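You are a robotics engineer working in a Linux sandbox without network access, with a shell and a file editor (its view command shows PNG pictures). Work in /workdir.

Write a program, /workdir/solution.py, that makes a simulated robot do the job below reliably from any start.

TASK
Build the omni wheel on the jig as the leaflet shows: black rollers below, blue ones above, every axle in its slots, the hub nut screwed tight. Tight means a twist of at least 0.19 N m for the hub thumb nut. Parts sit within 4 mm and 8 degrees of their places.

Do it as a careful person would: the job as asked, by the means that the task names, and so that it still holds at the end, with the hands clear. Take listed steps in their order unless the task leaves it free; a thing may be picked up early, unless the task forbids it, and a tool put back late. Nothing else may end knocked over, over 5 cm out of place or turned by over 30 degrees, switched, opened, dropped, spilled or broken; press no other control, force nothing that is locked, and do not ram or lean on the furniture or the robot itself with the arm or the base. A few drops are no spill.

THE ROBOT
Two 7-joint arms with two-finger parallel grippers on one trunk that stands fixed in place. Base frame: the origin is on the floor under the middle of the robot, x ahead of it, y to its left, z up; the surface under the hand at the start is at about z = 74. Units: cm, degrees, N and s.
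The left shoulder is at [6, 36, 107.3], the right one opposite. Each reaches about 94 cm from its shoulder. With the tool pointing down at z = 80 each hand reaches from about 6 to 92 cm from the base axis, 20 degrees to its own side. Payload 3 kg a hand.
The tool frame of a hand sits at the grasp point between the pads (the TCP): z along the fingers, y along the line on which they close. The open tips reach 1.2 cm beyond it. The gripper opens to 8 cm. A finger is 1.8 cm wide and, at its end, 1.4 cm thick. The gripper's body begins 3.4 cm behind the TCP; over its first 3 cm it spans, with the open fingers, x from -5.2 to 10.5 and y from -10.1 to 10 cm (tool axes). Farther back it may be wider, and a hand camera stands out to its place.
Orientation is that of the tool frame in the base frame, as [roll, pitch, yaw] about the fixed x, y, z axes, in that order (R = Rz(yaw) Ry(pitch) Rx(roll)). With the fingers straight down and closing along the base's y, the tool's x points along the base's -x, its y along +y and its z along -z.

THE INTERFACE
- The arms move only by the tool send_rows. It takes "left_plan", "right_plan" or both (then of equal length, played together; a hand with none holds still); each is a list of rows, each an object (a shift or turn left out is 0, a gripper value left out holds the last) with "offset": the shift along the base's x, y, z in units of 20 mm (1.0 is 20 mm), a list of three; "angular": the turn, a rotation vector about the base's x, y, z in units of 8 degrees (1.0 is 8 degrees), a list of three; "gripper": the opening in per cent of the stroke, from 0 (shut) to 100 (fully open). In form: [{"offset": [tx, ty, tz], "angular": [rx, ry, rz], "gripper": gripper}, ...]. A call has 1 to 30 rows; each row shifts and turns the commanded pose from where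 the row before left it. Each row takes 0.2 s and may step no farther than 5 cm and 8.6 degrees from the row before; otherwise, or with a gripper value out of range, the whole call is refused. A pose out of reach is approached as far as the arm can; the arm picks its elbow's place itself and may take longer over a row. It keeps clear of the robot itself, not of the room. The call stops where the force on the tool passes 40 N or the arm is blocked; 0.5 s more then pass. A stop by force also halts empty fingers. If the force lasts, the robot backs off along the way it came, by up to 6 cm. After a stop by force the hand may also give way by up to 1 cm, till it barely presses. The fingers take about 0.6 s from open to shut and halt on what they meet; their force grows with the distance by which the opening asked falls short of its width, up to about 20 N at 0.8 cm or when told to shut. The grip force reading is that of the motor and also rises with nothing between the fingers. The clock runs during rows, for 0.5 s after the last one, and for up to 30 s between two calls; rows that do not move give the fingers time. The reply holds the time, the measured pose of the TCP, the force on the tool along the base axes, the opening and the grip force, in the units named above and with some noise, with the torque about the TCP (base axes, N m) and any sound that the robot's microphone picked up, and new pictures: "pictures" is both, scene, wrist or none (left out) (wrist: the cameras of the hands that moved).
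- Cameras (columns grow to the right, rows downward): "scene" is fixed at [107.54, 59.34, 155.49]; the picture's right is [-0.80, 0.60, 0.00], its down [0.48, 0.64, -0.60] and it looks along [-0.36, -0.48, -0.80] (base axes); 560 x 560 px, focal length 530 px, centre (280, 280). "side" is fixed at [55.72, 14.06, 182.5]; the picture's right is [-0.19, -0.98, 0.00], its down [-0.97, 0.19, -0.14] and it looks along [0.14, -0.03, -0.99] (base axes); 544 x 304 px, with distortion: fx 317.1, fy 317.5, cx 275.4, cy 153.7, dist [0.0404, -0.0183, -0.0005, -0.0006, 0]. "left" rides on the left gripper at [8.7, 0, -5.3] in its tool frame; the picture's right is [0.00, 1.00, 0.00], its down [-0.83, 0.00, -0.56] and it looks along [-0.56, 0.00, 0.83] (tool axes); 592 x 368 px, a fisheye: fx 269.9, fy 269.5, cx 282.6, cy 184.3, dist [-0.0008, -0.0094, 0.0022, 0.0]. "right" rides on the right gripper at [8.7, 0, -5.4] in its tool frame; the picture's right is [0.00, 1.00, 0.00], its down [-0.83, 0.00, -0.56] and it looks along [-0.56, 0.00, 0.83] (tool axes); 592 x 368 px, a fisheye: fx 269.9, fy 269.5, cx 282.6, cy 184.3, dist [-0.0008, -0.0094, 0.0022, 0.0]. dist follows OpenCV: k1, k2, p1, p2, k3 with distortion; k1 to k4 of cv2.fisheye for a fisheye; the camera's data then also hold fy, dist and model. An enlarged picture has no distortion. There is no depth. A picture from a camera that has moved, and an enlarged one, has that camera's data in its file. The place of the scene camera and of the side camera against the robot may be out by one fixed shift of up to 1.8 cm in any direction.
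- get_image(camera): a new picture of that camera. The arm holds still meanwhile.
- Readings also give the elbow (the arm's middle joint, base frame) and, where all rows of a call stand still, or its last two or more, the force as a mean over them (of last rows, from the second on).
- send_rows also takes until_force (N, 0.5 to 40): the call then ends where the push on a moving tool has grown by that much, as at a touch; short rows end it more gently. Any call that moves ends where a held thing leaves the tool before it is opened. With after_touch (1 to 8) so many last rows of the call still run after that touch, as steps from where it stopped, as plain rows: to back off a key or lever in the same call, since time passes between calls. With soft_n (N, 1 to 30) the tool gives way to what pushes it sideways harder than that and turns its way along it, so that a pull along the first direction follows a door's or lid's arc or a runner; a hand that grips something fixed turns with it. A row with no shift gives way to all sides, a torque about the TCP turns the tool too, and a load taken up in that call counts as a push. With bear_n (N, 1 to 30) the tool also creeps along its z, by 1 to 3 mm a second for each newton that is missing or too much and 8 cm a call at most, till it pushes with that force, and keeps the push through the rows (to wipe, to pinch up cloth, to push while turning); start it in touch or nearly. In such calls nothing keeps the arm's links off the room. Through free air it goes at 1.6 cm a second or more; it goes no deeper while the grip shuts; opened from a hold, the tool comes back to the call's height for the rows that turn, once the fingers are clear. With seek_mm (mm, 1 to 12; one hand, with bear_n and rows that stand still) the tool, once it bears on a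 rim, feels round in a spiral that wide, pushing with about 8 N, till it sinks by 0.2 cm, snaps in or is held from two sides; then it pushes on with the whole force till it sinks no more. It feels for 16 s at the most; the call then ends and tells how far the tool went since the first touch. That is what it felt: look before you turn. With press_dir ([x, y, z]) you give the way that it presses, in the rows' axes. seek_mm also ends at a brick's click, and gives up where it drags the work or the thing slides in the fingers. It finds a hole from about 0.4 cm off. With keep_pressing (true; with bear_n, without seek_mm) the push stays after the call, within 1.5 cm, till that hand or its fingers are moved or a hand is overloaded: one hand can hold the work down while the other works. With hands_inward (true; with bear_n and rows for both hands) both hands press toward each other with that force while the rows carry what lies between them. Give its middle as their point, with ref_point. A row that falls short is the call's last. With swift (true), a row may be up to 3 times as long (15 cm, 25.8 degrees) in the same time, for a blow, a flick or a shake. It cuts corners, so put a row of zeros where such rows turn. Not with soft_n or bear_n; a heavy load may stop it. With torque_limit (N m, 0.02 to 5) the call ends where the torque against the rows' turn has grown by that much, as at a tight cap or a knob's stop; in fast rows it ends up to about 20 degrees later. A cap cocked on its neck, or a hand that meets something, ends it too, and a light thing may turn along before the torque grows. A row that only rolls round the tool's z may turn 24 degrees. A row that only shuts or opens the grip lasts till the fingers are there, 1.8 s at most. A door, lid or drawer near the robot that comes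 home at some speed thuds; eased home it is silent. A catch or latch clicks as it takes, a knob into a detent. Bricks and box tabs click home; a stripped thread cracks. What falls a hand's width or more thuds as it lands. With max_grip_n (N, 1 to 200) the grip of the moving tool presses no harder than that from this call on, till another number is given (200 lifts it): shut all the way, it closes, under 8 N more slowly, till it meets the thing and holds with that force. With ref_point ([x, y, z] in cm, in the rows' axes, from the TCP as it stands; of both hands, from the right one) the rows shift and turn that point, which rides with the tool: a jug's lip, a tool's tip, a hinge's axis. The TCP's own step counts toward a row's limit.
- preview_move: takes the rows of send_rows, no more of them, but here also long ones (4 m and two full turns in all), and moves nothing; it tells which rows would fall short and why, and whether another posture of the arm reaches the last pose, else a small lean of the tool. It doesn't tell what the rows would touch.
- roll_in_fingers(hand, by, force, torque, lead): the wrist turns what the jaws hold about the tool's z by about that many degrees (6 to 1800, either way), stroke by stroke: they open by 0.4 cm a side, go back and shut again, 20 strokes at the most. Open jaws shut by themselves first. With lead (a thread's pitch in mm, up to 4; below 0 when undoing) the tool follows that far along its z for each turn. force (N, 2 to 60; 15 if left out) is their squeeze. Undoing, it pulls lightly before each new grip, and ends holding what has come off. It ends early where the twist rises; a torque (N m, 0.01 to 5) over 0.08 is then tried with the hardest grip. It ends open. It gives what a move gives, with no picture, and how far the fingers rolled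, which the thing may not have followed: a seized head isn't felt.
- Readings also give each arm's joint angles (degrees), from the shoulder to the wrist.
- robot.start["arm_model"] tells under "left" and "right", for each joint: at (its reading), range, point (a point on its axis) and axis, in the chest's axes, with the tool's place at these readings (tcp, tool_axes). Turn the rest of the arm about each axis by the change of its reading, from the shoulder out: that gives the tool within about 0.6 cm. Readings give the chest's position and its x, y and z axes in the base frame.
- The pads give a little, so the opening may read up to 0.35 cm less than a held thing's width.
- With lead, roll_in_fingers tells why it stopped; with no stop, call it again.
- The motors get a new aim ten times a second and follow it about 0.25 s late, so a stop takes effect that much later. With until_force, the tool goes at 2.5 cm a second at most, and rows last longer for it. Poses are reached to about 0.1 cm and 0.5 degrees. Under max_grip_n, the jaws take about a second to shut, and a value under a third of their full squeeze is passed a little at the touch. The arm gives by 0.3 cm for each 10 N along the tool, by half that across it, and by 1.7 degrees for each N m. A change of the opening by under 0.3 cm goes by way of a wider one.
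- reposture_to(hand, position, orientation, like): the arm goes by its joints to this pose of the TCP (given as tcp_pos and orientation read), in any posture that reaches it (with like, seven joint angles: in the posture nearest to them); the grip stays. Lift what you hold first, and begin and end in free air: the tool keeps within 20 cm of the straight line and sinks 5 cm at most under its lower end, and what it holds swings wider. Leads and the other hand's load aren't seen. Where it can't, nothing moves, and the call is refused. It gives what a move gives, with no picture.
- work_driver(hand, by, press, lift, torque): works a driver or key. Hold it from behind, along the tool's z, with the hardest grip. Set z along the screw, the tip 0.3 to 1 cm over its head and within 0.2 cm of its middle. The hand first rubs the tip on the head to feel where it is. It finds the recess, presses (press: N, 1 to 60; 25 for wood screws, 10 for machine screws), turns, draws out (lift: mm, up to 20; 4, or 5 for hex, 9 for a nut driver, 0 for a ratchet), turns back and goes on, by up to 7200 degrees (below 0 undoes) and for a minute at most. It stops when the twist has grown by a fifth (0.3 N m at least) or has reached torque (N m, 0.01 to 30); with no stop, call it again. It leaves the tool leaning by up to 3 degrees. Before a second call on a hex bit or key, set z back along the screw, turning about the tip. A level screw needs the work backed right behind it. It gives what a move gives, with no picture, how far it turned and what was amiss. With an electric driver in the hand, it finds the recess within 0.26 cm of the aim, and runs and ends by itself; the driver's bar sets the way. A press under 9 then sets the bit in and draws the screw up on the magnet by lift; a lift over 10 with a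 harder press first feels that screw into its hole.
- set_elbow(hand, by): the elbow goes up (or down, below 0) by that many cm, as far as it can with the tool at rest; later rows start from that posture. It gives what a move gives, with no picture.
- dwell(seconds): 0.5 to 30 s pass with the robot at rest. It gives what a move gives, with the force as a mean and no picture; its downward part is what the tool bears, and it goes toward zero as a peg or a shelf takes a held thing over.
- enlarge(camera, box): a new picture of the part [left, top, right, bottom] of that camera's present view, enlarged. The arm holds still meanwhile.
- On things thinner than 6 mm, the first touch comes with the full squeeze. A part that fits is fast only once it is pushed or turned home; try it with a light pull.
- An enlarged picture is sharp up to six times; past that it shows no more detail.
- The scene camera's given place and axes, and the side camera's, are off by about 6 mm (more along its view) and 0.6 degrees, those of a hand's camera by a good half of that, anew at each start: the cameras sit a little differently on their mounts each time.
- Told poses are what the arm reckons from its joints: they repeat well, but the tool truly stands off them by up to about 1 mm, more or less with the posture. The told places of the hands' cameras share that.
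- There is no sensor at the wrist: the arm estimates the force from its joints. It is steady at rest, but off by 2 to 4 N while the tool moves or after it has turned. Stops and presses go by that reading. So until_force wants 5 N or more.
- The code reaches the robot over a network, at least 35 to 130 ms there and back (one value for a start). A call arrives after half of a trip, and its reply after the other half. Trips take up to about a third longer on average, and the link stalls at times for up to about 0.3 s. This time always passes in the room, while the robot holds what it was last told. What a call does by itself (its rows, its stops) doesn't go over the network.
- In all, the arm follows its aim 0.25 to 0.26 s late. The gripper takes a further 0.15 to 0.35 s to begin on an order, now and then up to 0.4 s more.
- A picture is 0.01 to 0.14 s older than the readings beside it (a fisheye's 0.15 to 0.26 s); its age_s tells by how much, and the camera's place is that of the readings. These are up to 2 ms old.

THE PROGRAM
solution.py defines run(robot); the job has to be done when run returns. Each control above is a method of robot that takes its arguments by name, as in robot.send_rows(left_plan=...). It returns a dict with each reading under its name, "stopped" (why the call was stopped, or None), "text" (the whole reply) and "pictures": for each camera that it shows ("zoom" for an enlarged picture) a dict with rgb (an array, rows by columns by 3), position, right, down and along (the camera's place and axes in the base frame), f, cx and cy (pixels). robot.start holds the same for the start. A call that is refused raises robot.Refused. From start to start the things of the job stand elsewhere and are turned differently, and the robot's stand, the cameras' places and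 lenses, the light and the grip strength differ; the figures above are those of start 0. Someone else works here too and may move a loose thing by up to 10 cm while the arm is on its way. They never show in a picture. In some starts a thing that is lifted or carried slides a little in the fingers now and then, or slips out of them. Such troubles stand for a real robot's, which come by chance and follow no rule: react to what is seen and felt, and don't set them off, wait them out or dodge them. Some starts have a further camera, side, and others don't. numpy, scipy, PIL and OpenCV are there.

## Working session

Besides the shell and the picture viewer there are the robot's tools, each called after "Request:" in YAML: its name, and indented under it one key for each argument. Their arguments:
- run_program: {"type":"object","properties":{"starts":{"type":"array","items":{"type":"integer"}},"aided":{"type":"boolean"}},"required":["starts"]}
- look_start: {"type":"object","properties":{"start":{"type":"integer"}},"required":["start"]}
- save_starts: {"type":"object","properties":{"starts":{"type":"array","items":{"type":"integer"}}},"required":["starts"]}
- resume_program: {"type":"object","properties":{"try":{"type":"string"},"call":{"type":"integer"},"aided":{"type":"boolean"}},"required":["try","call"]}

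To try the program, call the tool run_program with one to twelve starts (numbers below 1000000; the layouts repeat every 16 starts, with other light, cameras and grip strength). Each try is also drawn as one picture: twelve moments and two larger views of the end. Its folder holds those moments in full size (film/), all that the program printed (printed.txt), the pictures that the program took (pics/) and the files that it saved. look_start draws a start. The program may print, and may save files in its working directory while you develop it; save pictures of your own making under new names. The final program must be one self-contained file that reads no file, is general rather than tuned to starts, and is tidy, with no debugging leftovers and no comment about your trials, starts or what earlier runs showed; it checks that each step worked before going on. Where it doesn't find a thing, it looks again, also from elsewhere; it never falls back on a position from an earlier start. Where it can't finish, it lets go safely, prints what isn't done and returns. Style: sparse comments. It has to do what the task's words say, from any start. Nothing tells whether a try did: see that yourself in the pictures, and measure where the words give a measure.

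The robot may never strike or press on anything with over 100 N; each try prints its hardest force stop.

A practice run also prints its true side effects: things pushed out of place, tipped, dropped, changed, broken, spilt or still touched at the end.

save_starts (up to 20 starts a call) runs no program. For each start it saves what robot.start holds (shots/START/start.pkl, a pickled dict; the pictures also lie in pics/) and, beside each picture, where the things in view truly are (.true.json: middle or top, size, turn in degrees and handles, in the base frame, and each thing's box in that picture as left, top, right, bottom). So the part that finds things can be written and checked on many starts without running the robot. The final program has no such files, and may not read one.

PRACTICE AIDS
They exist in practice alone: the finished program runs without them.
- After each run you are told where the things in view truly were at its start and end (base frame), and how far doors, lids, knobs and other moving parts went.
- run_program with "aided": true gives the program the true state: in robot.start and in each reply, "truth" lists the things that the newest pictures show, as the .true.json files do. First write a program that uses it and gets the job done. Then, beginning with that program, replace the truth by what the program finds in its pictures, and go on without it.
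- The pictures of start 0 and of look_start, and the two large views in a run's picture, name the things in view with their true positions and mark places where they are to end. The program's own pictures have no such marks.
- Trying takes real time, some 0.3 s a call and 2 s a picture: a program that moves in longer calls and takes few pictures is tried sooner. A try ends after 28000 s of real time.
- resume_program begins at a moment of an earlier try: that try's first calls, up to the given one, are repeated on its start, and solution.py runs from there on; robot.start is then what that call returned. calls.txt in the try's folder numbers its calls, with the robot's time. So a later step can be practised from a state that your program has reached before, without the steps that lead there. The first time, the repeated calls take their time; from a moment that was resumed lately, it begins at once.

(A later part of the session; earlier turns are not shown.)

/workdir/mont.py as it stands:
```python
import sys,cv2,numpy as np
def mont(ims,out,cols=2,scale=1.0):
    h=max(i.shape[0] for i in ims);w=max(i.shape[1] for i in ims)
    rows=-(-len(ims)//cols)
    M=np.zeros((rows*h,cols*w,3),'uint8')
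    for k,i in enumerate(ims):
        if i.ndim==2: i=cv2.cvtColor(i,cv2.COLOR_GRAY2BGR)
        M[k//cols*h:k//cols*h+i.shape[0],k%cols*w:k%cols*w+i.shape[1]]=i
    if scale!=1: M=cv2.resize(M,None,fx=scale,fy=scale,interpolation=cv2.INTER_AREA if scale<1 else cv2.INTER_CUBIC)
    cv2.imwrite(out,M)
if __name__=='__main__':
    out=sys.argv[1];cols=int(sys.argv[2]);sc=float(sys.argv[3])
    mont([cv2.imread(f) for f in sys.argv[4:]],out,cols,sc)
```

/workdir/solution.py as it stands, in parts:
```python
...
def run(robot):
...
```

Request:
run_program:
  starts: [630000,630001,630002,630003,630004,630005,630006,630007,630008,630009,630010,630011]

```text
start 630000: the program ran to its end; ended at 912 s after 447 calls; force stops 0; side effects: none; picture: runs/034_start630000/film.png
truly, at the start (base frame, cm): wheel hub middle [77.6, 1.6, 78.3], turned 95.0 degrees; red spoke plate middle [85.3, 21.8, 74.7], turned 163.0 degrees; white spoke plate middle [85.6, -11.9, 75.2], turned -94.0 degrees; yellow cover plate middle [79.0, 40.6, 74.7], turned -91.0 degrees; black roller middle [62.0, 36.5, 75.6], turned -90.0 degrees; black roller middle [62.0, 31.9, 75.6], turned -90.0 degrees; black roller middle [62.0, 27.3, 75.6], turned -90.0 degrees; black roller middle [62.0, 22.7, 75.6], turned -90.0 degrees; black roller middle [62.0, 18.1, 75.6], turned -90.0 degrees; black roller middle [62.0, 13.5, 75.6], turned -90.0 degrees; blue roller middle [62.0, 4.5, 75.6], turned -90.0 degrees; blue roller middle [62.0, -0.1, 75.6], turned -90.0 degrees; blue roller middle [62.0, -4.7, 75.6], turned -90.0 degrees; blue roller middle [62.0, -9.3, 75.6], turned -90.0 degrees; blue roller middle [62.0, -13.9, 75.6], turned -90.0 degrees; blue roller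 middle [62.0, -18.5, 75.6], turned -90.0 degrees
truly, at the end (base frame, cm): wheel hub middle [78.0, 9.0, 79.7], turned -152.0 degrees; red spoke plate middle [78.0, 9.0, 78.3], turned -31.0 degrees; white spoke plate middle [78.0, 9.0, 80.2], turned 149.0 degrees; yellow cover plate middle [78.0, 9.0, 82.2], turned -150.0 degrees; black roller middle [83.5, 5.7, 78.5], turned -31.0 degrees; black roller middle [78.0, 2.5, 78.5], turned -91.0 degrees; black roller middle [72.4, 5.8, 78.5], turned 29.0 degrees; black roller middle [78.0, 15.4, 78.5], turned 89.0 degrees; black roller middle [72.5, 12.2, 78.5], turned 149.0 degrees; black roller middle [83.6, 12.2, 78.5], turned 29.0 degrees; blue roller middle [81.2, 14.5, 81.0], turned 60.0 degrees; blue roller middle [81.2, 3.4, 81.0], turned 120.0 degrees; blue roller middle [74.8, 14.5, 81.0], turned 120.0 degrees; blue roller middle [84.3, 9.0, 81.0], turned -1.0 degrees; blue roller middle [71.6, 8.9, 81.0], turned 179.0 degrees; blue roller middle [74.8, 3.4, 81.0], turned -121.0 degrees
The wheel is built and its nut is tight.

start 630001: the program ran to its end; ended at 933 s after 463 calls; force stops 0; side effects: none; picture: runs/034_start630001/film.png
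truly, at the start (base frame, cm): wheel hub middle [83.5, -23.2, 78.3], turned 8.0 degrees; red spoke plate middle [77.4, 23.0, 74.7], turned 53.0 degrees; white spoke plate middle [80.8, -6.5, 75.2], turned -122.0 degrees; yellow cover plate middle [74.0, 42.5, 74.7], turned -90.0 degrees; black roller middle [62.0, 36.5, 75.6], turned -90.0 degrees; black roller middle [62.0, 31.9, 75.6], turned -90.0 degrees; black roller middle [62.0, 27.3, 75.6], turned -90.0 degrees; black roller middle [62.0, 22.7, 75.6], turned -90.0 degrees; black roller middle [62.0, 18.1, 75.6], turned -90.0 degrees; black roller middle [62.0, 13.5, 75.6], turned -90.0 degrees; blue roller middle [62.0, 4.5, 75.6], turned -90.0 degrees; blue roller middle [62.0, -0.1, 75.6], turned -90.0 degrees; blue roller middle [62.0, -4.7, 75.6], turned -90.0 degrees; blue roller middle [62.0, -9.3, 75.6], turned -90.0 degrees; blue roller middle [62.0, -13.9, 75.6], turned -90.0 degrees; blue roller middle [62.0, -18.5, 75.6], turned -90.0 degrees
truly, at the end (base frame, cm): wheel hub middle [78.0, 9.0, 79.7], turned 148.0 degrees; red spoke plate middle [78.0, 9.0, 78.3], turned 148.0 degrees; white spoke plate middle [78.0, 8.9, 80.2], turned 88.0 degrees; yellow cover plate middle [78.0, 8.9, 82.2], turned -150.0 degrees; black roller middle [83.5, 5.6, 78.5], turned -31.0 degrees; black roller middle [77.9, 2.5, 78.5], turned -92.0 degrees; black roller middle [72.4, 5.9, 78.5], turned 29.0 degrees; black roller middle [78.2, 15.4, 78.5], turned 88.0 degrees; black roller middle [72.6, 12.2, 78.5], turned 149.0 degrees; black roller middle [83.7, 12.1, 78.5], turned 28.0 degrees; blue roller middle [81.3, 14.4, 81.0], turned 59.0 degrees; blue roller middle [81.1, 3.4, 81.0], turned 119.0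 degrees; blue roller middle [75.0, 14.5, 81.0], turned 119.0 degrees; blue roller middle [84.4, 8.8, 81.0], turned -2.0 degrees; blue roller middle [71.7, 9.0, 81.0], turned 179.0 degrees; blue roller middle [74.8, 3.5, 81.0], turned -121.0 degrees
The wheel is built and its nut is tight.

start 630002: the program ran to its end; ended at 1202 s after 678 calls; force stops 0; side effects: none; picture: runs/034_start630002/film.png
truly, at the start (base frame, cm): wheel hub middle [85.5, -30.7, 78.3], turned -113.0 degrees; red spoke plate middle [82.6, 24.3, 74.7], turned 91.0 degrees; white spoke plate middle [84.9, -8.4, 75.2], turned -8.0 degrees; yellow cover plate middle [85.6, 43.2, 74.7], turned -94.0 degrees; black roller middle [67.0, 36.6, 75.6], turned -90.0 degrees; black roller middle [67.0, 32.0, 75.6], turned -90.0 degrees; black roller middle [67.0, 27.4, 75.6], turned -90.0 degrees; black roller middle [67.0, 22.8, 75.6], turned -90.0 degrees; black roller middle [67.0, 18.2, 75.6], turned -90.0 degrees; black roller middle [67.0, 13.6, 75.6], turned -90.0 degrees; blue roller middle [67.0, 4.6, 75.6], turned -90.0 degrees; blue roller middle [67.0, 0.0, 75.6], turned -90.0 degrees; blue roller middle [67.0, -4.6, 75.6], turned -90.0 degrees; blue roller middle [67.0, -9.2, 75.6], turned -90.0 degrees; blue roller middle [67.0, -13.8, 75.6], turned -90.0 degrees; blue roller middle [67.0, -18.4, 75.6], turned -90.0 degrees
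truly, at the end (base frame, cm): wheel hub middle [83.0, 9.0, 79.7], turned -32.0 degrees; red spoke plate middle [83.0, 9.0, 78.3], turned 28.0 degrees; white spoke plate middle [83.0, 9.0, 80.2], turned 149.0 degrees; yellow cover plate middle [83.0, 9.0, 82.2], turned -90.0 degrees; black roller middle [77.4, 5.9, 78.5], turned -152.0 degrees; black roller middle [77.5, 12.3, 78.5], turned 148.0 degrees; black roller middle [83.2, 15.3, 78.5], turned -92.0 degrees; black roller middle [82.9, 2.6, 78.5], turned -92.0 degrees; black roller middle [88.4, 5.7, 78.5], turned -32.0 degrees; black roller middle [88.5, 12.1, 78.5], turned 28.0 degrees; blue roller middle [89.3, 8.9, 81.0], turned -1.0 degrees; blue roller middle [86.1, 3.5, 81.0], turned -61.0 degrees; blue roller middle [79.8, 3.5, 81.0], turned 59.0 degrees; blue roller middle [76.6, 9.1, 81.0], turned -1.0 degrees; blue roller middle [79.9, 14.5, 81.0], turned -61.0 degrees; blue roller middle [86.2, 14.5, 81.0], turned -121.0 degrees
The wheel is built and its nut is tight.

start 630003: the program ran to its end; ended at 1097 s after 496 calls; force stops 0; side effects: none; picture: runs/034_start630003/film.png
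truly, at the start (base frame, cm): wheel hub middle [94.0, -42.3, 78.3], turned 25.0 degrees; red spoke plate middle [78.8, 8.1, 74.7], turned -34.0 degrees; white spoke plate middle [80.1, -23.5, 75.2], turned 54.0 degrees; yellow cover plate middle [75.6, 27.4, 74.7], turned -90.0 degrees; black roller middle [62.0, 21.5, 75.6], turned -90.0 degrees; black roller middle [62.0, 16.9, 75.6], turned -90.0 degrees; black roller middle [62.0, 12.3, 75.6], turned -90.0 degrees; black roller middle [62.0, 7.7, 75.6], turned -90.0 degrees; black roller middle [62.0, 3.1, 75.6], turned -90.0 degrees; black roller middle [62.0, -1.5, 75.6], turned -90.0 degrees; blue roller middle [62.0, -10.5, 75.6], turned -90.0 degrees; blue roller middle [62.0, -15.1, 75.6], turned -90.0 degrees; blue roller middle [62.0, -19.7, 75.6], turned -90.0 degrees; blue roller middle [62.0, -24.3, 75.6], turned -90.0 degrees; blue roller middle [62.0, -28.9, 75.6], turned -90.0 degrees; blue roller middle [62.0, -33.5, 75.6], turned -90.0 degrees
truly, at the end (base frame, cm): wheel hub middle [78.0, -6.0, 79.7], turned -32.0 degrees; red spoke plate middle [78.0, -6.0, 78.3], turned 29.0 degrees; white spoke plate middle [78.0, -6.0, 80.2], turned -31.0 degrees; yellow cover plate middle [78.0, -6.0, 82.2], turned -91.0 degrees; black roller middle [83.5, -9.3, 78.5], turned -31.0 degrees; black roller middle [72.3, -9.1, 78.5], turned 29.0 degrees; black roller middle [78.1, 0.3, 78.5], turned 89.0 degrees; black roller middle [72.5, -2.8, 78.5], turned 149.0 degrees; black roller middle [83.6, -2.9, 78.5], turned 29.0 degrees; black roller middle [77.8, -12.4, 78.5], turned 89.0 degrees; blue roller middle [81.1, -11.6, 81.0], turned -61.0 degrees; blue roller middle [74.6, -11.5, 81.0],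 turned 59.0 degrees; blue roller middle [71.6, -5.9, 81.0], turned 179.0 degrees; blue roller middle [75.0, -0.4, 81.0], turned -61.0 degrees; blue roller middle [84.3, -6.2, 81.0], turned 179.0 degrees; blue roller middle [81.3, -0.6, 81.0], turned -121.0 degrees
Setback: a part slipped from the right hand
The wheel is built and its nut is tight.

start 630004: the program ran to its end; ended at 972 s after 485 calls; force stops 0; side effects: none; picture: runs/034_start630004/film.png
truly, at the start (base frame, cm): wheel hub middle [83.7, -26.5, 78.3], turned 151.0 degrees; red spoke plate middle [83.4, 19.0, 74.7], turned 158.0 degrees; white spoke plate middle [82.3, -9.7, 75.2], turned 38.0 degrees; yellow cover plate middle [79.6, 38.9, 74.7], turned 168.0 degrees; black roller middle [62.0, 31.5, 75.6], turned -90.0 degrees; black roller middle [62.0, 26.9, 75.6], turned -90.0 degrees; black roller middle [62.0, 22.3, 75.6], turned -90.0 degrees; black roller middle [62.0, 17.7, 75.6], turned -90.0 degrees; black roller middle [62.0, 13.1, 75.6], turned -90.0 degrees; black roller middle [62.0, 8.5, 75.6], turned -90.0 degrees; blue roller middle [62.0, -0.5, 75.6], turned -90.0 degrees; blue roller middle [62.0, -5.1, 75.6], turned -90.0 degrees; blue roller middle [62.0, -9.7, 75.6], turned -90.0 degrees; blue roller middle [62.0, -14.3, 75.6], turned -90.0 degrees; blue roller middle [62.0, -18.9, 75.6], turned -90.0 degrees; blue roller middle [62.0, -23.5, 75.6], turned -90.0 degrees
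truly, at the end (base frame, cm): wheel hub middle [78.0, 4.0, 79.7], turned -92.0 degrees; red spoke plate middle [78.0, 4.0, 78.3], turned -31.0 degrees; white spoke plate middle [78.0, 4.0, 80.2], turned -91.0 degrees; yellow cover plate middle [78.0, 4.0, 82.2], turned 150.0 degrees; black roller middle [83.5, 0.8, 78.5], turned -31.0 degrees; black roller middle [72.5, 0.8, 78.5], turned 29.0 degrees; black roller middle [78.1, 10.3, 78.5], turned 89.0 degrees; black roller middle [72.6, 7.2, 78.5], turned 149.0 degrees; black roller middle [83.6, 7.2, 78.5], turned 29.0 degrees; black roller middle [77.9, -2.5, 78.5], turned 89.0 degrees; blue roller middle [84.4, 3.9, 81.0], turned -1.0 degrees; blue roller middle [81.1, -1.6, 81.0], turned 119.0 degrees; blue roller middle [74.8, -1.6, 81.0], turned 59.0 degrees; blue roller middle [71.7, 4.0, 81.0], turned -1.0 degrees; blue roller middle [74.9, 9.5, 81.0], turned -61.0 degrees; blue roller middle [81.3, 9.4, 81.0], turned -121.0 degrees
The wheel is built and its nut is tight.

start 630005: the program ran to its end; ended at 969 s after 473 calls; force stops 0; side effects: none; picture: runs/034_start630005/film.png
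truly, at the start (base frame, cm): wheel hub middle [71.9, -28.1, 78.3], turned -47.0 degrees; red spoke plate middle [74.6, 18.1, 74.7], turned 174.0 degrees; white spoke plate middle [75.6, -11.3, 75.2], turned 11.0 degrees; yellow cover plate middle [78.2, 36.6, 74.7], turned 100.0 degrees; black roller middle [62.0, 31.6, 75.6], turned -90.0 degrees; black roller middle [62.0, 27.0, 75.6], turned -90.0 degrees; black roller middle [62.0, 22.4, 75.6], turned -90.0 degrees; black roller middle [62.0, 17.8, 75.6], turned -90.0 degrees; black roller middle [62.0, 13.2, 75.6], turned -90.0 degrees; black roller middle [62.0, 8.6, 75.6], turned -90.0 degrees; blue roller middle [62.0, -0.4, 75.6], turned -90.0 degrees; blue roller middle [62.0, -5.0, 75.6], turned -90.0 degrees; blue roller middle [62.0, -9.6, 75.6], turned -90.0 degrees; blue roller middle [62.0, -14.2, 75.6], turned -90.0 degrees; blue roller middle [62.0, -18.8, 75.6], turned -90.0 degrees; blue roller middle [62.0, -23.4, 75.6], turned -90.0 degrees
truly, at the end (base frame, cm): wheel hub middle [78.0, 4.0, 79.7], turned 88.0 degrees; red spoke plate middle [78.0, 4.0, 78.3], turned -151.0 degrees; white spoke plate middle [78.0, 4.0, 80.2], turned -151.0 degrees; yellow cover plate middle [78.0, 4.0, 82.2], turned 30.0 degrees; black roller middle [83.5, 0.7, 78.5], turned -31.0 degrees; black roller middle [72.4, 0.9, 78.5], turned 29.0 degrees; black roller middle [78.1, 10.4, 78.5], turned 89.0 degrees; black roller middle [72.5, 7.3, 78.5], turned 149.0 degrees; black roller middle [83.6, 7.2, 78.5], turned 29.0 degrees; black roller middle [77.8, -2.3, 78.5], turned 89.0 degrees; blue roller middle [74.9, 9.6, 81.0], turned 119.0 degrees; blue roller middle [84.4, 4.0, 81.0], turned -1.0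 degrees; blue roller middle [81.1, -1.5, 81.0], turned 120.0 degrees; blue roller middle [74.7, -1.5, 81.0], turned 60.0 degrees; blue roller middle [71.7, 4.1, 81.0], turned 0.0 degrees; blue roller middle [81.3, 9.5, 81.0], turned -120.0 degrees
Setback: the red plate isn't where it was
The wheel is built and its nut is tight.

start 630006: the program ran to its end; ended at 1102 s after 540 calls; force stops 0; side effects: none; picture: runs/034_start630006/film.png
truly, at the start (base frame, cm): wheel hub middle [87.5, -39.6, 78.3], turned -51.0 degrees; red spoke plate middle [79.1, 14.1, 74.7], turned -18.0 degrees; white spoke plate middle [77.3, -18.1, 75.2], turned -35.0 degrees; yellow cover plate middle [74.0, 32.5, 74.7], turned -90.0 degrees; black roller middle [62.0, 26.5, 75.6], turned -90.0 degrees; black roller middle [62.0, 21.9, 75.6], turned -90.0 degrees; black roller middle [62.0, 17.3, 75.6], turned -90.0 degrees; black roller middle [62.0, 12.7, 75.6], turned -90.0 degrees; black roller middle [62.0, 8.1, 75.6], turned -90.0 degrees; black roller middle [62.0, 3.5, 75.6], turned -90.0 degrees; blue roller middle [62.0, -5.5, 75.6], turned -90.0 degrees; blue roller middle [62.0, -10.1, 75.6], turned -90.0 degrees; blue roller middle [62.0, -14.7, 75.6], turned -90.0 degrees; blue roller middle [62.0, -19.3, 75.6], turned -90.0 degrees; blue roller middle [62.0, -23.9, 75.6], turned -90.0 degrees; blue roller middle [62.0, -28.5, 75.6], turned -90.0 degrees
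truly, at the end (base frame, cm): wheel hub middle [78.0, -1.0, 79.7], turned 88.0 degrees; red spoke plate middle [78.0, -1.0, 78.3], turned -31.0 degrees; white spoke plate middle [78.0, -1.0, 80.2], turned 149.0 degrees; yellow cover plate middle [78.0, -1.0, 82.2], turned -90.0 degrees; black roller middle [77.8, -7.4, 78.5], turned -91.0 degrees; black roller middle [72.6, 2.3, 78.5], turned -31.0 degrees; black roller middle [83.5, 2.1, 78.5], turned 29.0 degrees; black roller middle [78.1, 5.3, 78.5], turned 89.0 degrees; black roller middle [83.5, -4.2, 78.5], turned -31.0 degrees; black roller middle [72.4, -4.1, 78.5], turned 29.0 degrees; blue roller middle [81.1, -6.6, 81.0], turned -61.0 degrees; blue roller middle [74.7, -6.5, 81.0], turned 60.0 degrees; blue roller middle [71.6, -1.1, 81.0], turned -1.0 degrees; blue roller middle [74.9, 4.5, 81.0], turned -60.0 degrees; blue roller middle [81.3, 4.4, 81.0], turned -120.0 degrees; blue roller middle [84.3, -1.0, 81.0], turned 179.0 degrees
Setback: a part slipped from the left hand
The wheel is built and its nut is tight.

start 630007: the program ran to its end; ended at 930 s after 474 calls; force stops 0; side effects: none; picture: runs/034_start630007/film.png
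truly, at the start (base frame, cm): wheel hub middle [66.4, -25.9, 78.3], turned -10.0 degrees; red spoke plate middle [78.2, 31.5, 74.7], turned 37.0 degrees; white spoke plate middle [81.0, -2.3, 75.2], turned 58.0 degrees; yellow cover plate middle [74.4, 53.2, 74.7], turned -178.0 degrees; black roller middle [62.0, 41.6, 75.6], turned -90.0 degrees; black roller middle [62.0, 37.0, 75.6], turned -90.0 degrees; black roller middle [62.0, 32.4, 75.6], turned -90.0 degrees; black roller middle [62.0, 27.8, 75.6], turned -90.0 degrees; black roller middle [62.0, 23.2, 75.6], turned -90.0 degrees; black roller middle [62.0, 18.6, 75.6], turned -90.0 degrees; blue roller middle [62.0, 9.6, 75.6], turned -90.0 degrees; blue roller middle [62.0, 5.0, 75.6], turned -90.0 degrees; blue roller middle [62.0, 0.4, 75.6], turned -90.0 degrees; blue roller middle [62.0, -4.2, 75.6], turned -90.0 degrees; blue roller middle [62.0, -8.8, 75.6], turned -90.0 degrees; blue roller middle [62.0, -13.4, 75.6], turned -90.0 degrees
truly, at the end (base frame, cm): wheel hub middle [78.0, 14.0, 79.7], turned 89.0 degrees; red spoke plate middle [78.0, 14.0, 78.3], turned 29.0 degrees; white spoke plate middle [78.0, 14.0, 80.2], turned -91.0 degrees; yellow cover plate middle [78.0, 14.0, 82.2], turned 150.0 degrees; black roller middle [77.9, 7.6, 78.5], turned -91.0 degrees; black roller middle [72.5, 17.2, 78.5], turned -31.0 degrees; black roller middle [72.5, 10.8, 78.5], turned -151.0 degrees; black roller middle [78.0, 20.3, 78.5], turned 89.0 degrees; black roller middle [83.5, 10.6, 78.5], turned 149.0 degrees; black roller middle [83.6, 17.1, 78.5], turned 29.0 degrees; blue roller middle [81.2, 8.4, 81.0], turned 120.0 degrees; blue roller middle [81.3, 19.5, 81.0], turned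 60.0 degrees; blue roller middle [74.9, 19.5, 81.0], turned 119.0 degrees; blue roller middle [84.4, 13.9, 81.0], turned 179.0 degrees; blue roller middle [71.6, 14.0, 81.0], turned 179.0 degrees; blue roller middle [74.8, 8.4, 81.0], turned -121.0 degrees
The wheel is built and its nut is tight.

start 630008: the program ran to its end; ended at 960 s after 514 calls; force stops 0; side effects: none; picture: runs/034_start630008/film.png
truly, at the start (base frame, cm): wheel hub middle [95.7, -37.2, 78.3], turned -147.0 degrees; red spoke plate middle [76.4, 11.2, 74.7], turned -65.0 degrees; white spoke plate middle [76.5, -26.0, 75.2], turned 77.0 degrees; yellow cover plate middle [73.0, 32.7, 74.7], turned 93.0 degrees; black roller middle [62.0, 21.5, 75.6], turned -90.0 degrees; black roller middle [62.0, 16.9, 75.6], turned -90.0 degrees; black roller middle [62.0, 12.3, 75.6], turned -90.0 degrees; black roller middle [62.0, 7.7, 75.6], turned -90.0 degrees; black roller middle [62.0, 3.1, 75.6], turned -90.0 degrees; black roller middle [62.0, -1.5, 75.6], turned -90.0 degrees; blue roller middle [62.0, -10.5, 75.6], turned -90.0 degrees; blue roller middle [62.0, -15.1, 75.6], turned -90.0 degrees; blue roller middle [62.0, -19.7, 75.6], turned -90.0 degrees; blue roller middle [62.0, -24.3, 75.6], turned -90.0 degrees; blue roller middle [62.0, -28.9, 75.6], turned -90.0 degrees; blue roller middle [62.0, -33.5, 75.6], turned -90.0 degrees
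truly, at the end (base frame, cm): wheel hub middle [78.0, -6.1, 79.7], turned -91.0 degrees; red spoke plate middle [78.0, -6.1, 78.3], turned -31.0 degrees; white spoke plate middle [78.0, -6.1, 80.2], turned -31.0 degrees; yellow cover plate middle [78.0, -6.1, 82.2], turned 30.0 degrees; black roller middle [83.5, -9.3, 78.5], turned -31.0 degrees; black roller middle [72.5, -9.2, 78.5], turned 30.0 degrees; black roller middle [78.1, 0.3, 78.5], turned 89.0 degrees; black roller middle [72.5, -2.9, 78.5], turned 149.0 degrees; black roller middle [83.6, -2.9, 78.5], turned 29.0 degrees; black roller middle [77.9, -12.5, 78.5], turned 90.0 degrees; blue roller middle [81.2, -11.6, 81.0], turned -61.0 degrees; blue roller middle [74.8, -11.5, 81.0], turned 59.0 degrees; blue roller middle [71.6, -5.9, 81.0], turned 179.0 degrees; blue roller middle [75.0, -0.5, 81.0], turned -61.0 degrees; blue roller middle [84.4, -6.2, 81.0], turned 179.0 degrees; blue roller middle [81.3, -0.6, 81.0], turned -121.0 degrees
The wheel is built and its nut is tight.

start 630009: the program ran to its end; ended at 956 s after 473 calls; force stops 0; side effects: none; picture: runs/034_start630009/film.png
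truly, at the start (base frame, cm): wheel hub middle [69.4, -18.0, 78.3], turned -3.0 degrees; red spoke plate middle [77.8, 18.4, 74.7], turned 32.0 degrees; white spoke plate middle [83.2, -18.2, 75.2], turned -164.0 degrees; yellow cover plate middle [74.8, 38.0, 74.7], turned -90.0 degrees; black roller middle [62.0, 31.5, 75.6], turned -90.0 degrees; black roller middle [62.0, 26.9, 75.6], turned -90.0 degrees; black roller middle [62.0, 22.3, 75.6], turned -90.0 degrees; black roller middle [62.0, 17.7, 75.6], turned -90.0 degrees; black roller middle [62.0, 13.1, 75.6], turned -90.0 degrees; black roller middle [62.0, 8.5, 75.6], turned -90.0 degrees; blue roller middle [62.0, -0.5, 75.6], turned -90.0 degrees; blue roller middle [62.0, -5.1, 75.6], turned -90.0 degrees; blue roller middle [62.0, -9.7, 75.6], turned -90.0 degrees; blue roller middle [62.0, -14.3, 75.6], turned -90.0 degrees; blue roller middle [62.0, -18.9, 75.6], turned -90.0 degrees; blue roller middle [62.0, -23.5, 75.6], turned -90.0 degrees
truly, at the end (base frame, cm): wheel hub middle [78.0, 4.0, 79.7], turned 88.0 degrees; red spoke plate middle [78.0, 4.0, 78.3], turned 89.0 degrees; white spoke plate middle [78.0, 4.0, 80.2], turned 30.0 degrees; yellow cover plate middle [78.0, 4.0, 82.2], turned -150.0 degrees; black roller middle [83.5, 0.8, 78.5], turned -31.0 degrees; black roller middle [72.4, 0.8, 78.5], turned 29.0 degrees; black roller middle [78.0, 10.4, 78.5], turned 89.0 degrees; black roller middle [72.5, 7.2, 78.5], turned 149.0 degrees; black roller middle [83.6, 7.2, 78.5], turned 29.0 degrees; black roller middle [77.9, -2.4, 78.5], turned 90.0 degrees; blue roller middle [74.9, 9.5, 81.0], turned 120.0 degrees; blue roller middle [84.4, 4.0, 81.0], turned 0.0 degrees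; blue roller middle [81.2, -1.6, 81.0], turned 120.0 degrees; blue roller middle [74.9, -1.6, 81.0], turned -120.0 degrees; blue roller middle [71.7, 4.0, 81.0], turned 0.0 degrees; blue roller middle [81.3, 9.5, 81.0], turned -120.0 degrees
The wheel is built and its nut is tight.

start 630010: the program ran to its end; ended at 998 s after 483 calls; force stops 0; side effects: none; picture: runs/034_start630010/film.png
truly, at the start (base frame, cm): wheel hub middle [76.3, -28.5, 78.3], turned -102.0 degrees; red spoke plate middle [75.6, 18.9, 74.7], turned -88.0 degrees; white spoke plate middle [82.3, -13.3, 75.2], turned 73.0 degrees; yellow cover plate middle [83.3, 38.2, 74.7], turned 89.0 degrees; black roller middle [62.0, 31.5, 75.6], turned -90.0 degrees; black roller middle [62.0, 26.9, 75.6], turned -90.0 degrees; black roller middle [62.0, 22.3, 75.6], turned -90.0 degrees; black roller middle [62.0, 17.7, 75.6], turned -90.0 degrees; black roller middle [62.0, 13.1, 75.6], turned -90.0 degrees; black roller middle [62.0, 8.5, 75.6], turned -90.0 degrees; blue roller middle [62.0, -0.5, 75.6], turned -90.0 degrees; blue roller middle [62.0, -5.1, 75.6], turned -90.0 degrees; blue roller middle [62.0, -9.7, 75.6], turned -90.0 degrees; blue roller middle [62.0, -14.3, 75.6], turned -90.0 degrees; blue roller middle [62.0, -18.9, 75.6], turned -90.0 degrees; blue roller middle [62.0, -23.5, 75.6], turned -90.0 degrees
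truly, at the end (base frame, cm): wheel hub middle [78.0, 4.0, 79.7], turned 28.0 degrees; red spoke plate middle [78.0, 4.0, 78.3], turned -30.0 degrees; white spoke plate middle [78.0, 4.0, 80.2], turned -91.0 degrees; yellow cover plate middle [78.0, 4.0, 82.2], turned 30.0 degrees; black roller middle [83.5, 0.8, 78.5], turned -30.0 degrees; black roller middle [72.4, 0.9, 78.5], turned 30.0 degrees; black roller middle [78.0, 10.4, 78.5], turned 89.0 degrees; black roller middle [72.5, 7.2, 78.5], turned 150.0 degrees; black roller middle [83.5, 7.1, 78.5], turned 29.0 degrees; black roller middle [77.9, -2.4, 78.5], turned 90.0 degrees; blue roller middle [74.9, 9.5, 81.0], turned 119.0 degrees; blue roller middle [84.4, 3.9, 81.0], turned -1.0 degrees; blue roller middle [81.1, -1.6, 81.0], turned 119.0 degrees; blue roller middle [74.8, -1.6, 81.0], turned -121.0 degrees; blue roller middle [71.7, 4.1, 81.0], turned -1.0 degrees; blue roller middle [81.3, 9.4, 81.0], turned -121.0 degrees
Setback: the hub isn't where it was
The wheel is built and its nut is tight.

start 630011: the program ran to its end; ended at 912 s after 471 calls; force stops 0; side effects: none; picture: runs/034_start630011/film.png
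truly, at the start (base frame, cm): wheel hub middle [90.7, -21.0, 78.3], turned -35.0 degrees; red spoke plate middle [76.3, 30.7, 74.7], turned -74.0 degrees; white spoke plate middle [77.2, -6.0, 75.2], turned -79.0 degrees; yellow cover plate middle [76.8, 50.0, 74.7], turned 96.0 degrees; black roller middle [62.0, 41.6, 75.6], turned -90.0 degrees; black roller middle [62.0, 37.0, 75.6], turned -90.0 degrees; black roller middle [62.0, 32.4, 75.6], turned -90.0 degrees; black roller middle [62.0, 27.8, 75.6], turned -90.0 degrees; black roller middle [62.0, 23.2, 75.6], turned -90.0 degrees; black roller middle [62.0, 18.6, 75.6], turned -90.0 degrees; blue roller middle [62.0, 9.6, 75.6], turned -90.0 degrees; blue roller middle [62.0, 5.0, 75.6], turned -90.0 degrees; blue roller middle [62.0, 0.4, 75.6], turned -90.0 degrees; blue roller middle [62.0, -4.2, 75.6], turned -90.0 degrees; blue roller middle [62.0, -8.8, 75.6], turned -90.0 degrees; blue roller middle [62.0, -13.4, 75.6], turned -90.0 degrees
truly, at the end (base frame, cm): wheel hub middle [78.0, 14.0, 79.7], turned 149.0 degrees; red spoke plate middle [78.0, 14.0, 78.3], turned -92.0 degrees; white spoke plate middle [78.0, 14.0, 80.2], turned 149.0 degrees; yellow cover plate middle [78.0, 14.0, 82.2], turned 30.0 degrees; black roller middle [77.9, 7.6, 78.5], turned -93.0 degrees; black roller middle [72.6, 17.4, 78.5], turned -32.0 degrees; black roller middle [72.4, 11.0, 78.5], turned -152.0 degrees; black roller middle [78.3, 20.4, 78.5], turned 88.0 degrees; black roller middle [83.4, 10.6, 78.5], turned 148.0 degrees; black roller middle [83.6, 17.1, 78.5], turned 28.0 degrees; blue roller middle [81.1, 8.5, 81.0], turned 119.0 degrees; blue roller middle [81.3, 19.5, 81.0], turned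 58.0 degrees; blue roller middle [74.9, 19.5, 81.0], turned 119.0 degrees; blue roller middle [84.4, 13.9, 81.0], turned 179.0 degrees; blue roller middle [71.6, 14.1, 81.0], turned 178.0 degrees; blue roller middle [74.7, 8.5, 81.0], turned -121.0 degrees
The wheel is built and its nut is tight.
```

```bash
cd /workdir && python3 mont.py v/a.jpg 4 0.62 $(for d in runs/034_start*; do ls $d/pics/*.png | tail -1; done) && ls runs/034_start630003/pics | wc -l; python3 - <<'E'
import re
for s in (630003,630006,630010):
    L=[l.split() for l in open('/workdir/runs/034_start%d/calls.txt'%s) if l[0].isdigit()]
    print(s,[(l[0],l[1],round(float(l[1])-float(p[1]))) for p,l in zip(L,L[1:]) if float(l[1])-float(p[1])>12], [ (l[0],l[1]) for l in L if l[3] not in('send_rows','enlarge')])
E
head -3 runs/034_start630003/calls.txt; ls runs/034_start630003/pics | head -5
```

```text
272
630003 [('33', '106.5', 12), ('57', '185.4', 33), ('61', '223.0', 33), ('72', '263.1', 22)] []
630006 [('11', '36.6', 14), ('365', '722.0', 30)] []
630010 [('11', '35.1', 13)] []
1 4.4 s send_rows
2 8.2 s send_rows
3 8.4 s enlarge
000_left.json
000_left.png
000_right.json
000_right.png
000_scene.json
```

View /workdir/v/a.jpg

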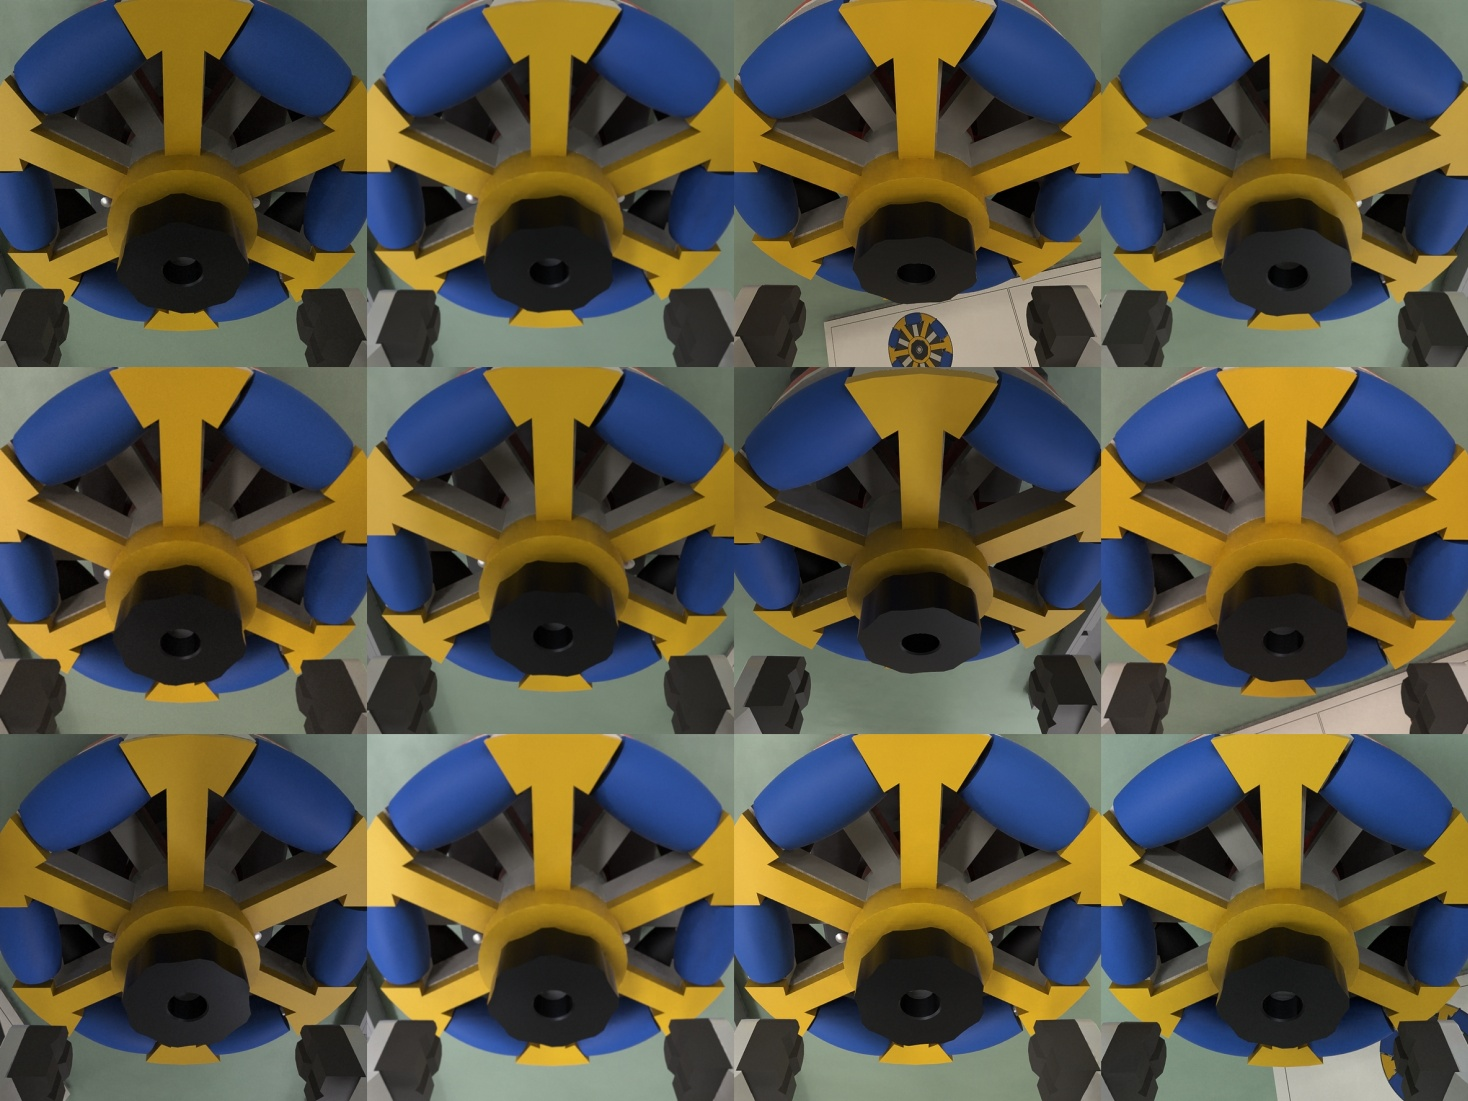

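```bash
cd /workdir && cp solution.py good_034.py && python3 - <<'E'
import glob,os,subprocess
out=[]
for s,c in ((630003,57),(630006,365),(630010,40)):
    d='runs/034_start%d'%s
    L=[l.split() for l in open(d+'/calls.txt') if l[0].isdigit()]
    n=sum(1 for l in L if l[3]=='enlarge' and int(l[0])<c)
    P=sorted(p for p in glob.glob(d+'/pics/*.png') if not os.path.basename(p).startswith('000'))
    out+=P[n-4:n]
subprocess.run(['python3','mont.py','v/a.jpg','4','0.55']+out)
E
```

```text
(no output)
```

View /workdir/v/a.jpg

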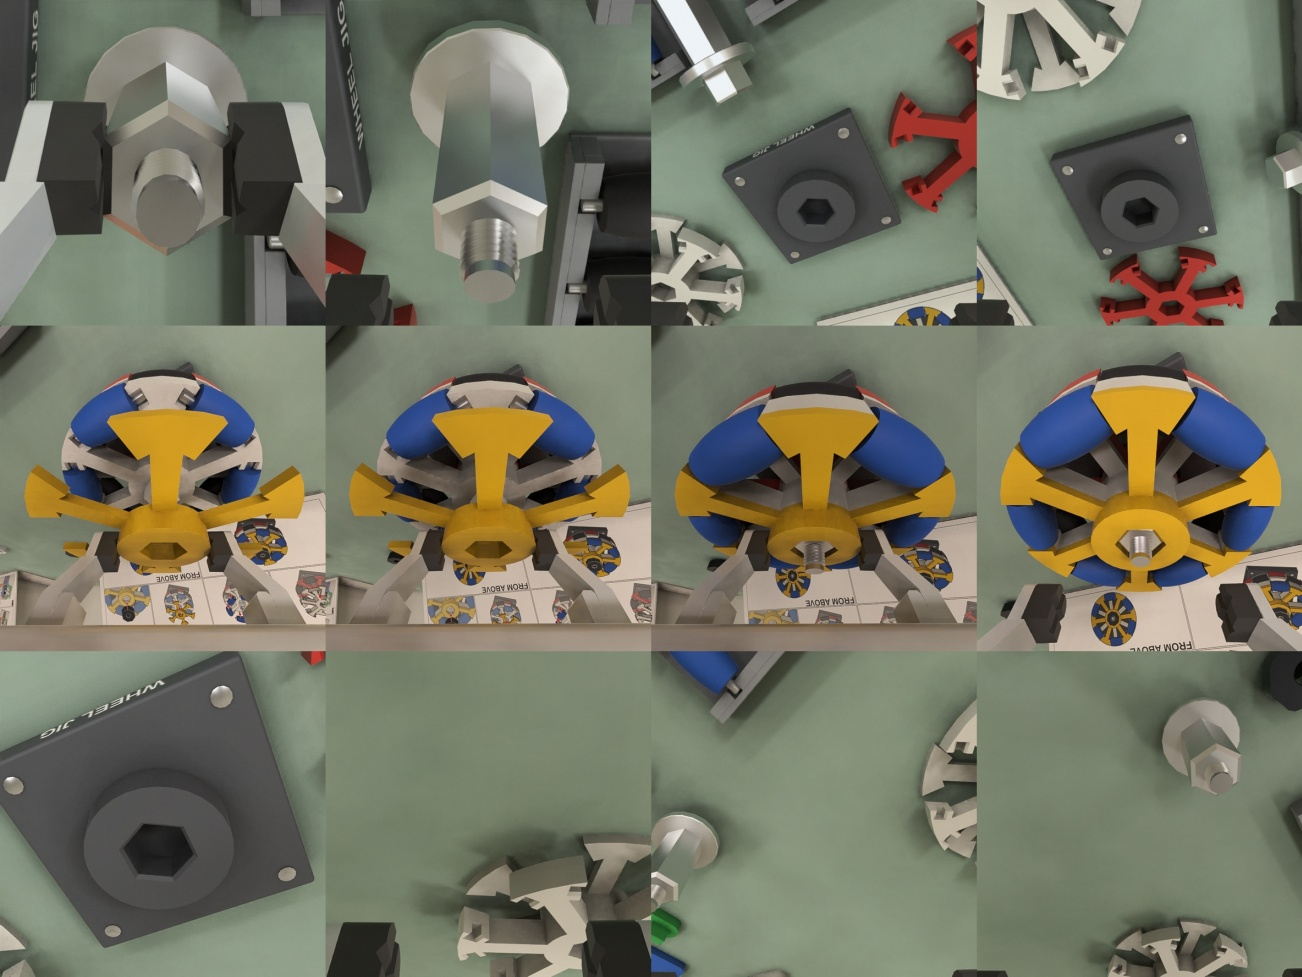

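```bash
cd /workdir && python3 mont.py v/a.jpg 14 0.17 $(ls runs/034_start630006/pics/*.png | grep -v 000_ | sed -n '14,125p')
```

```text
(no output)
```

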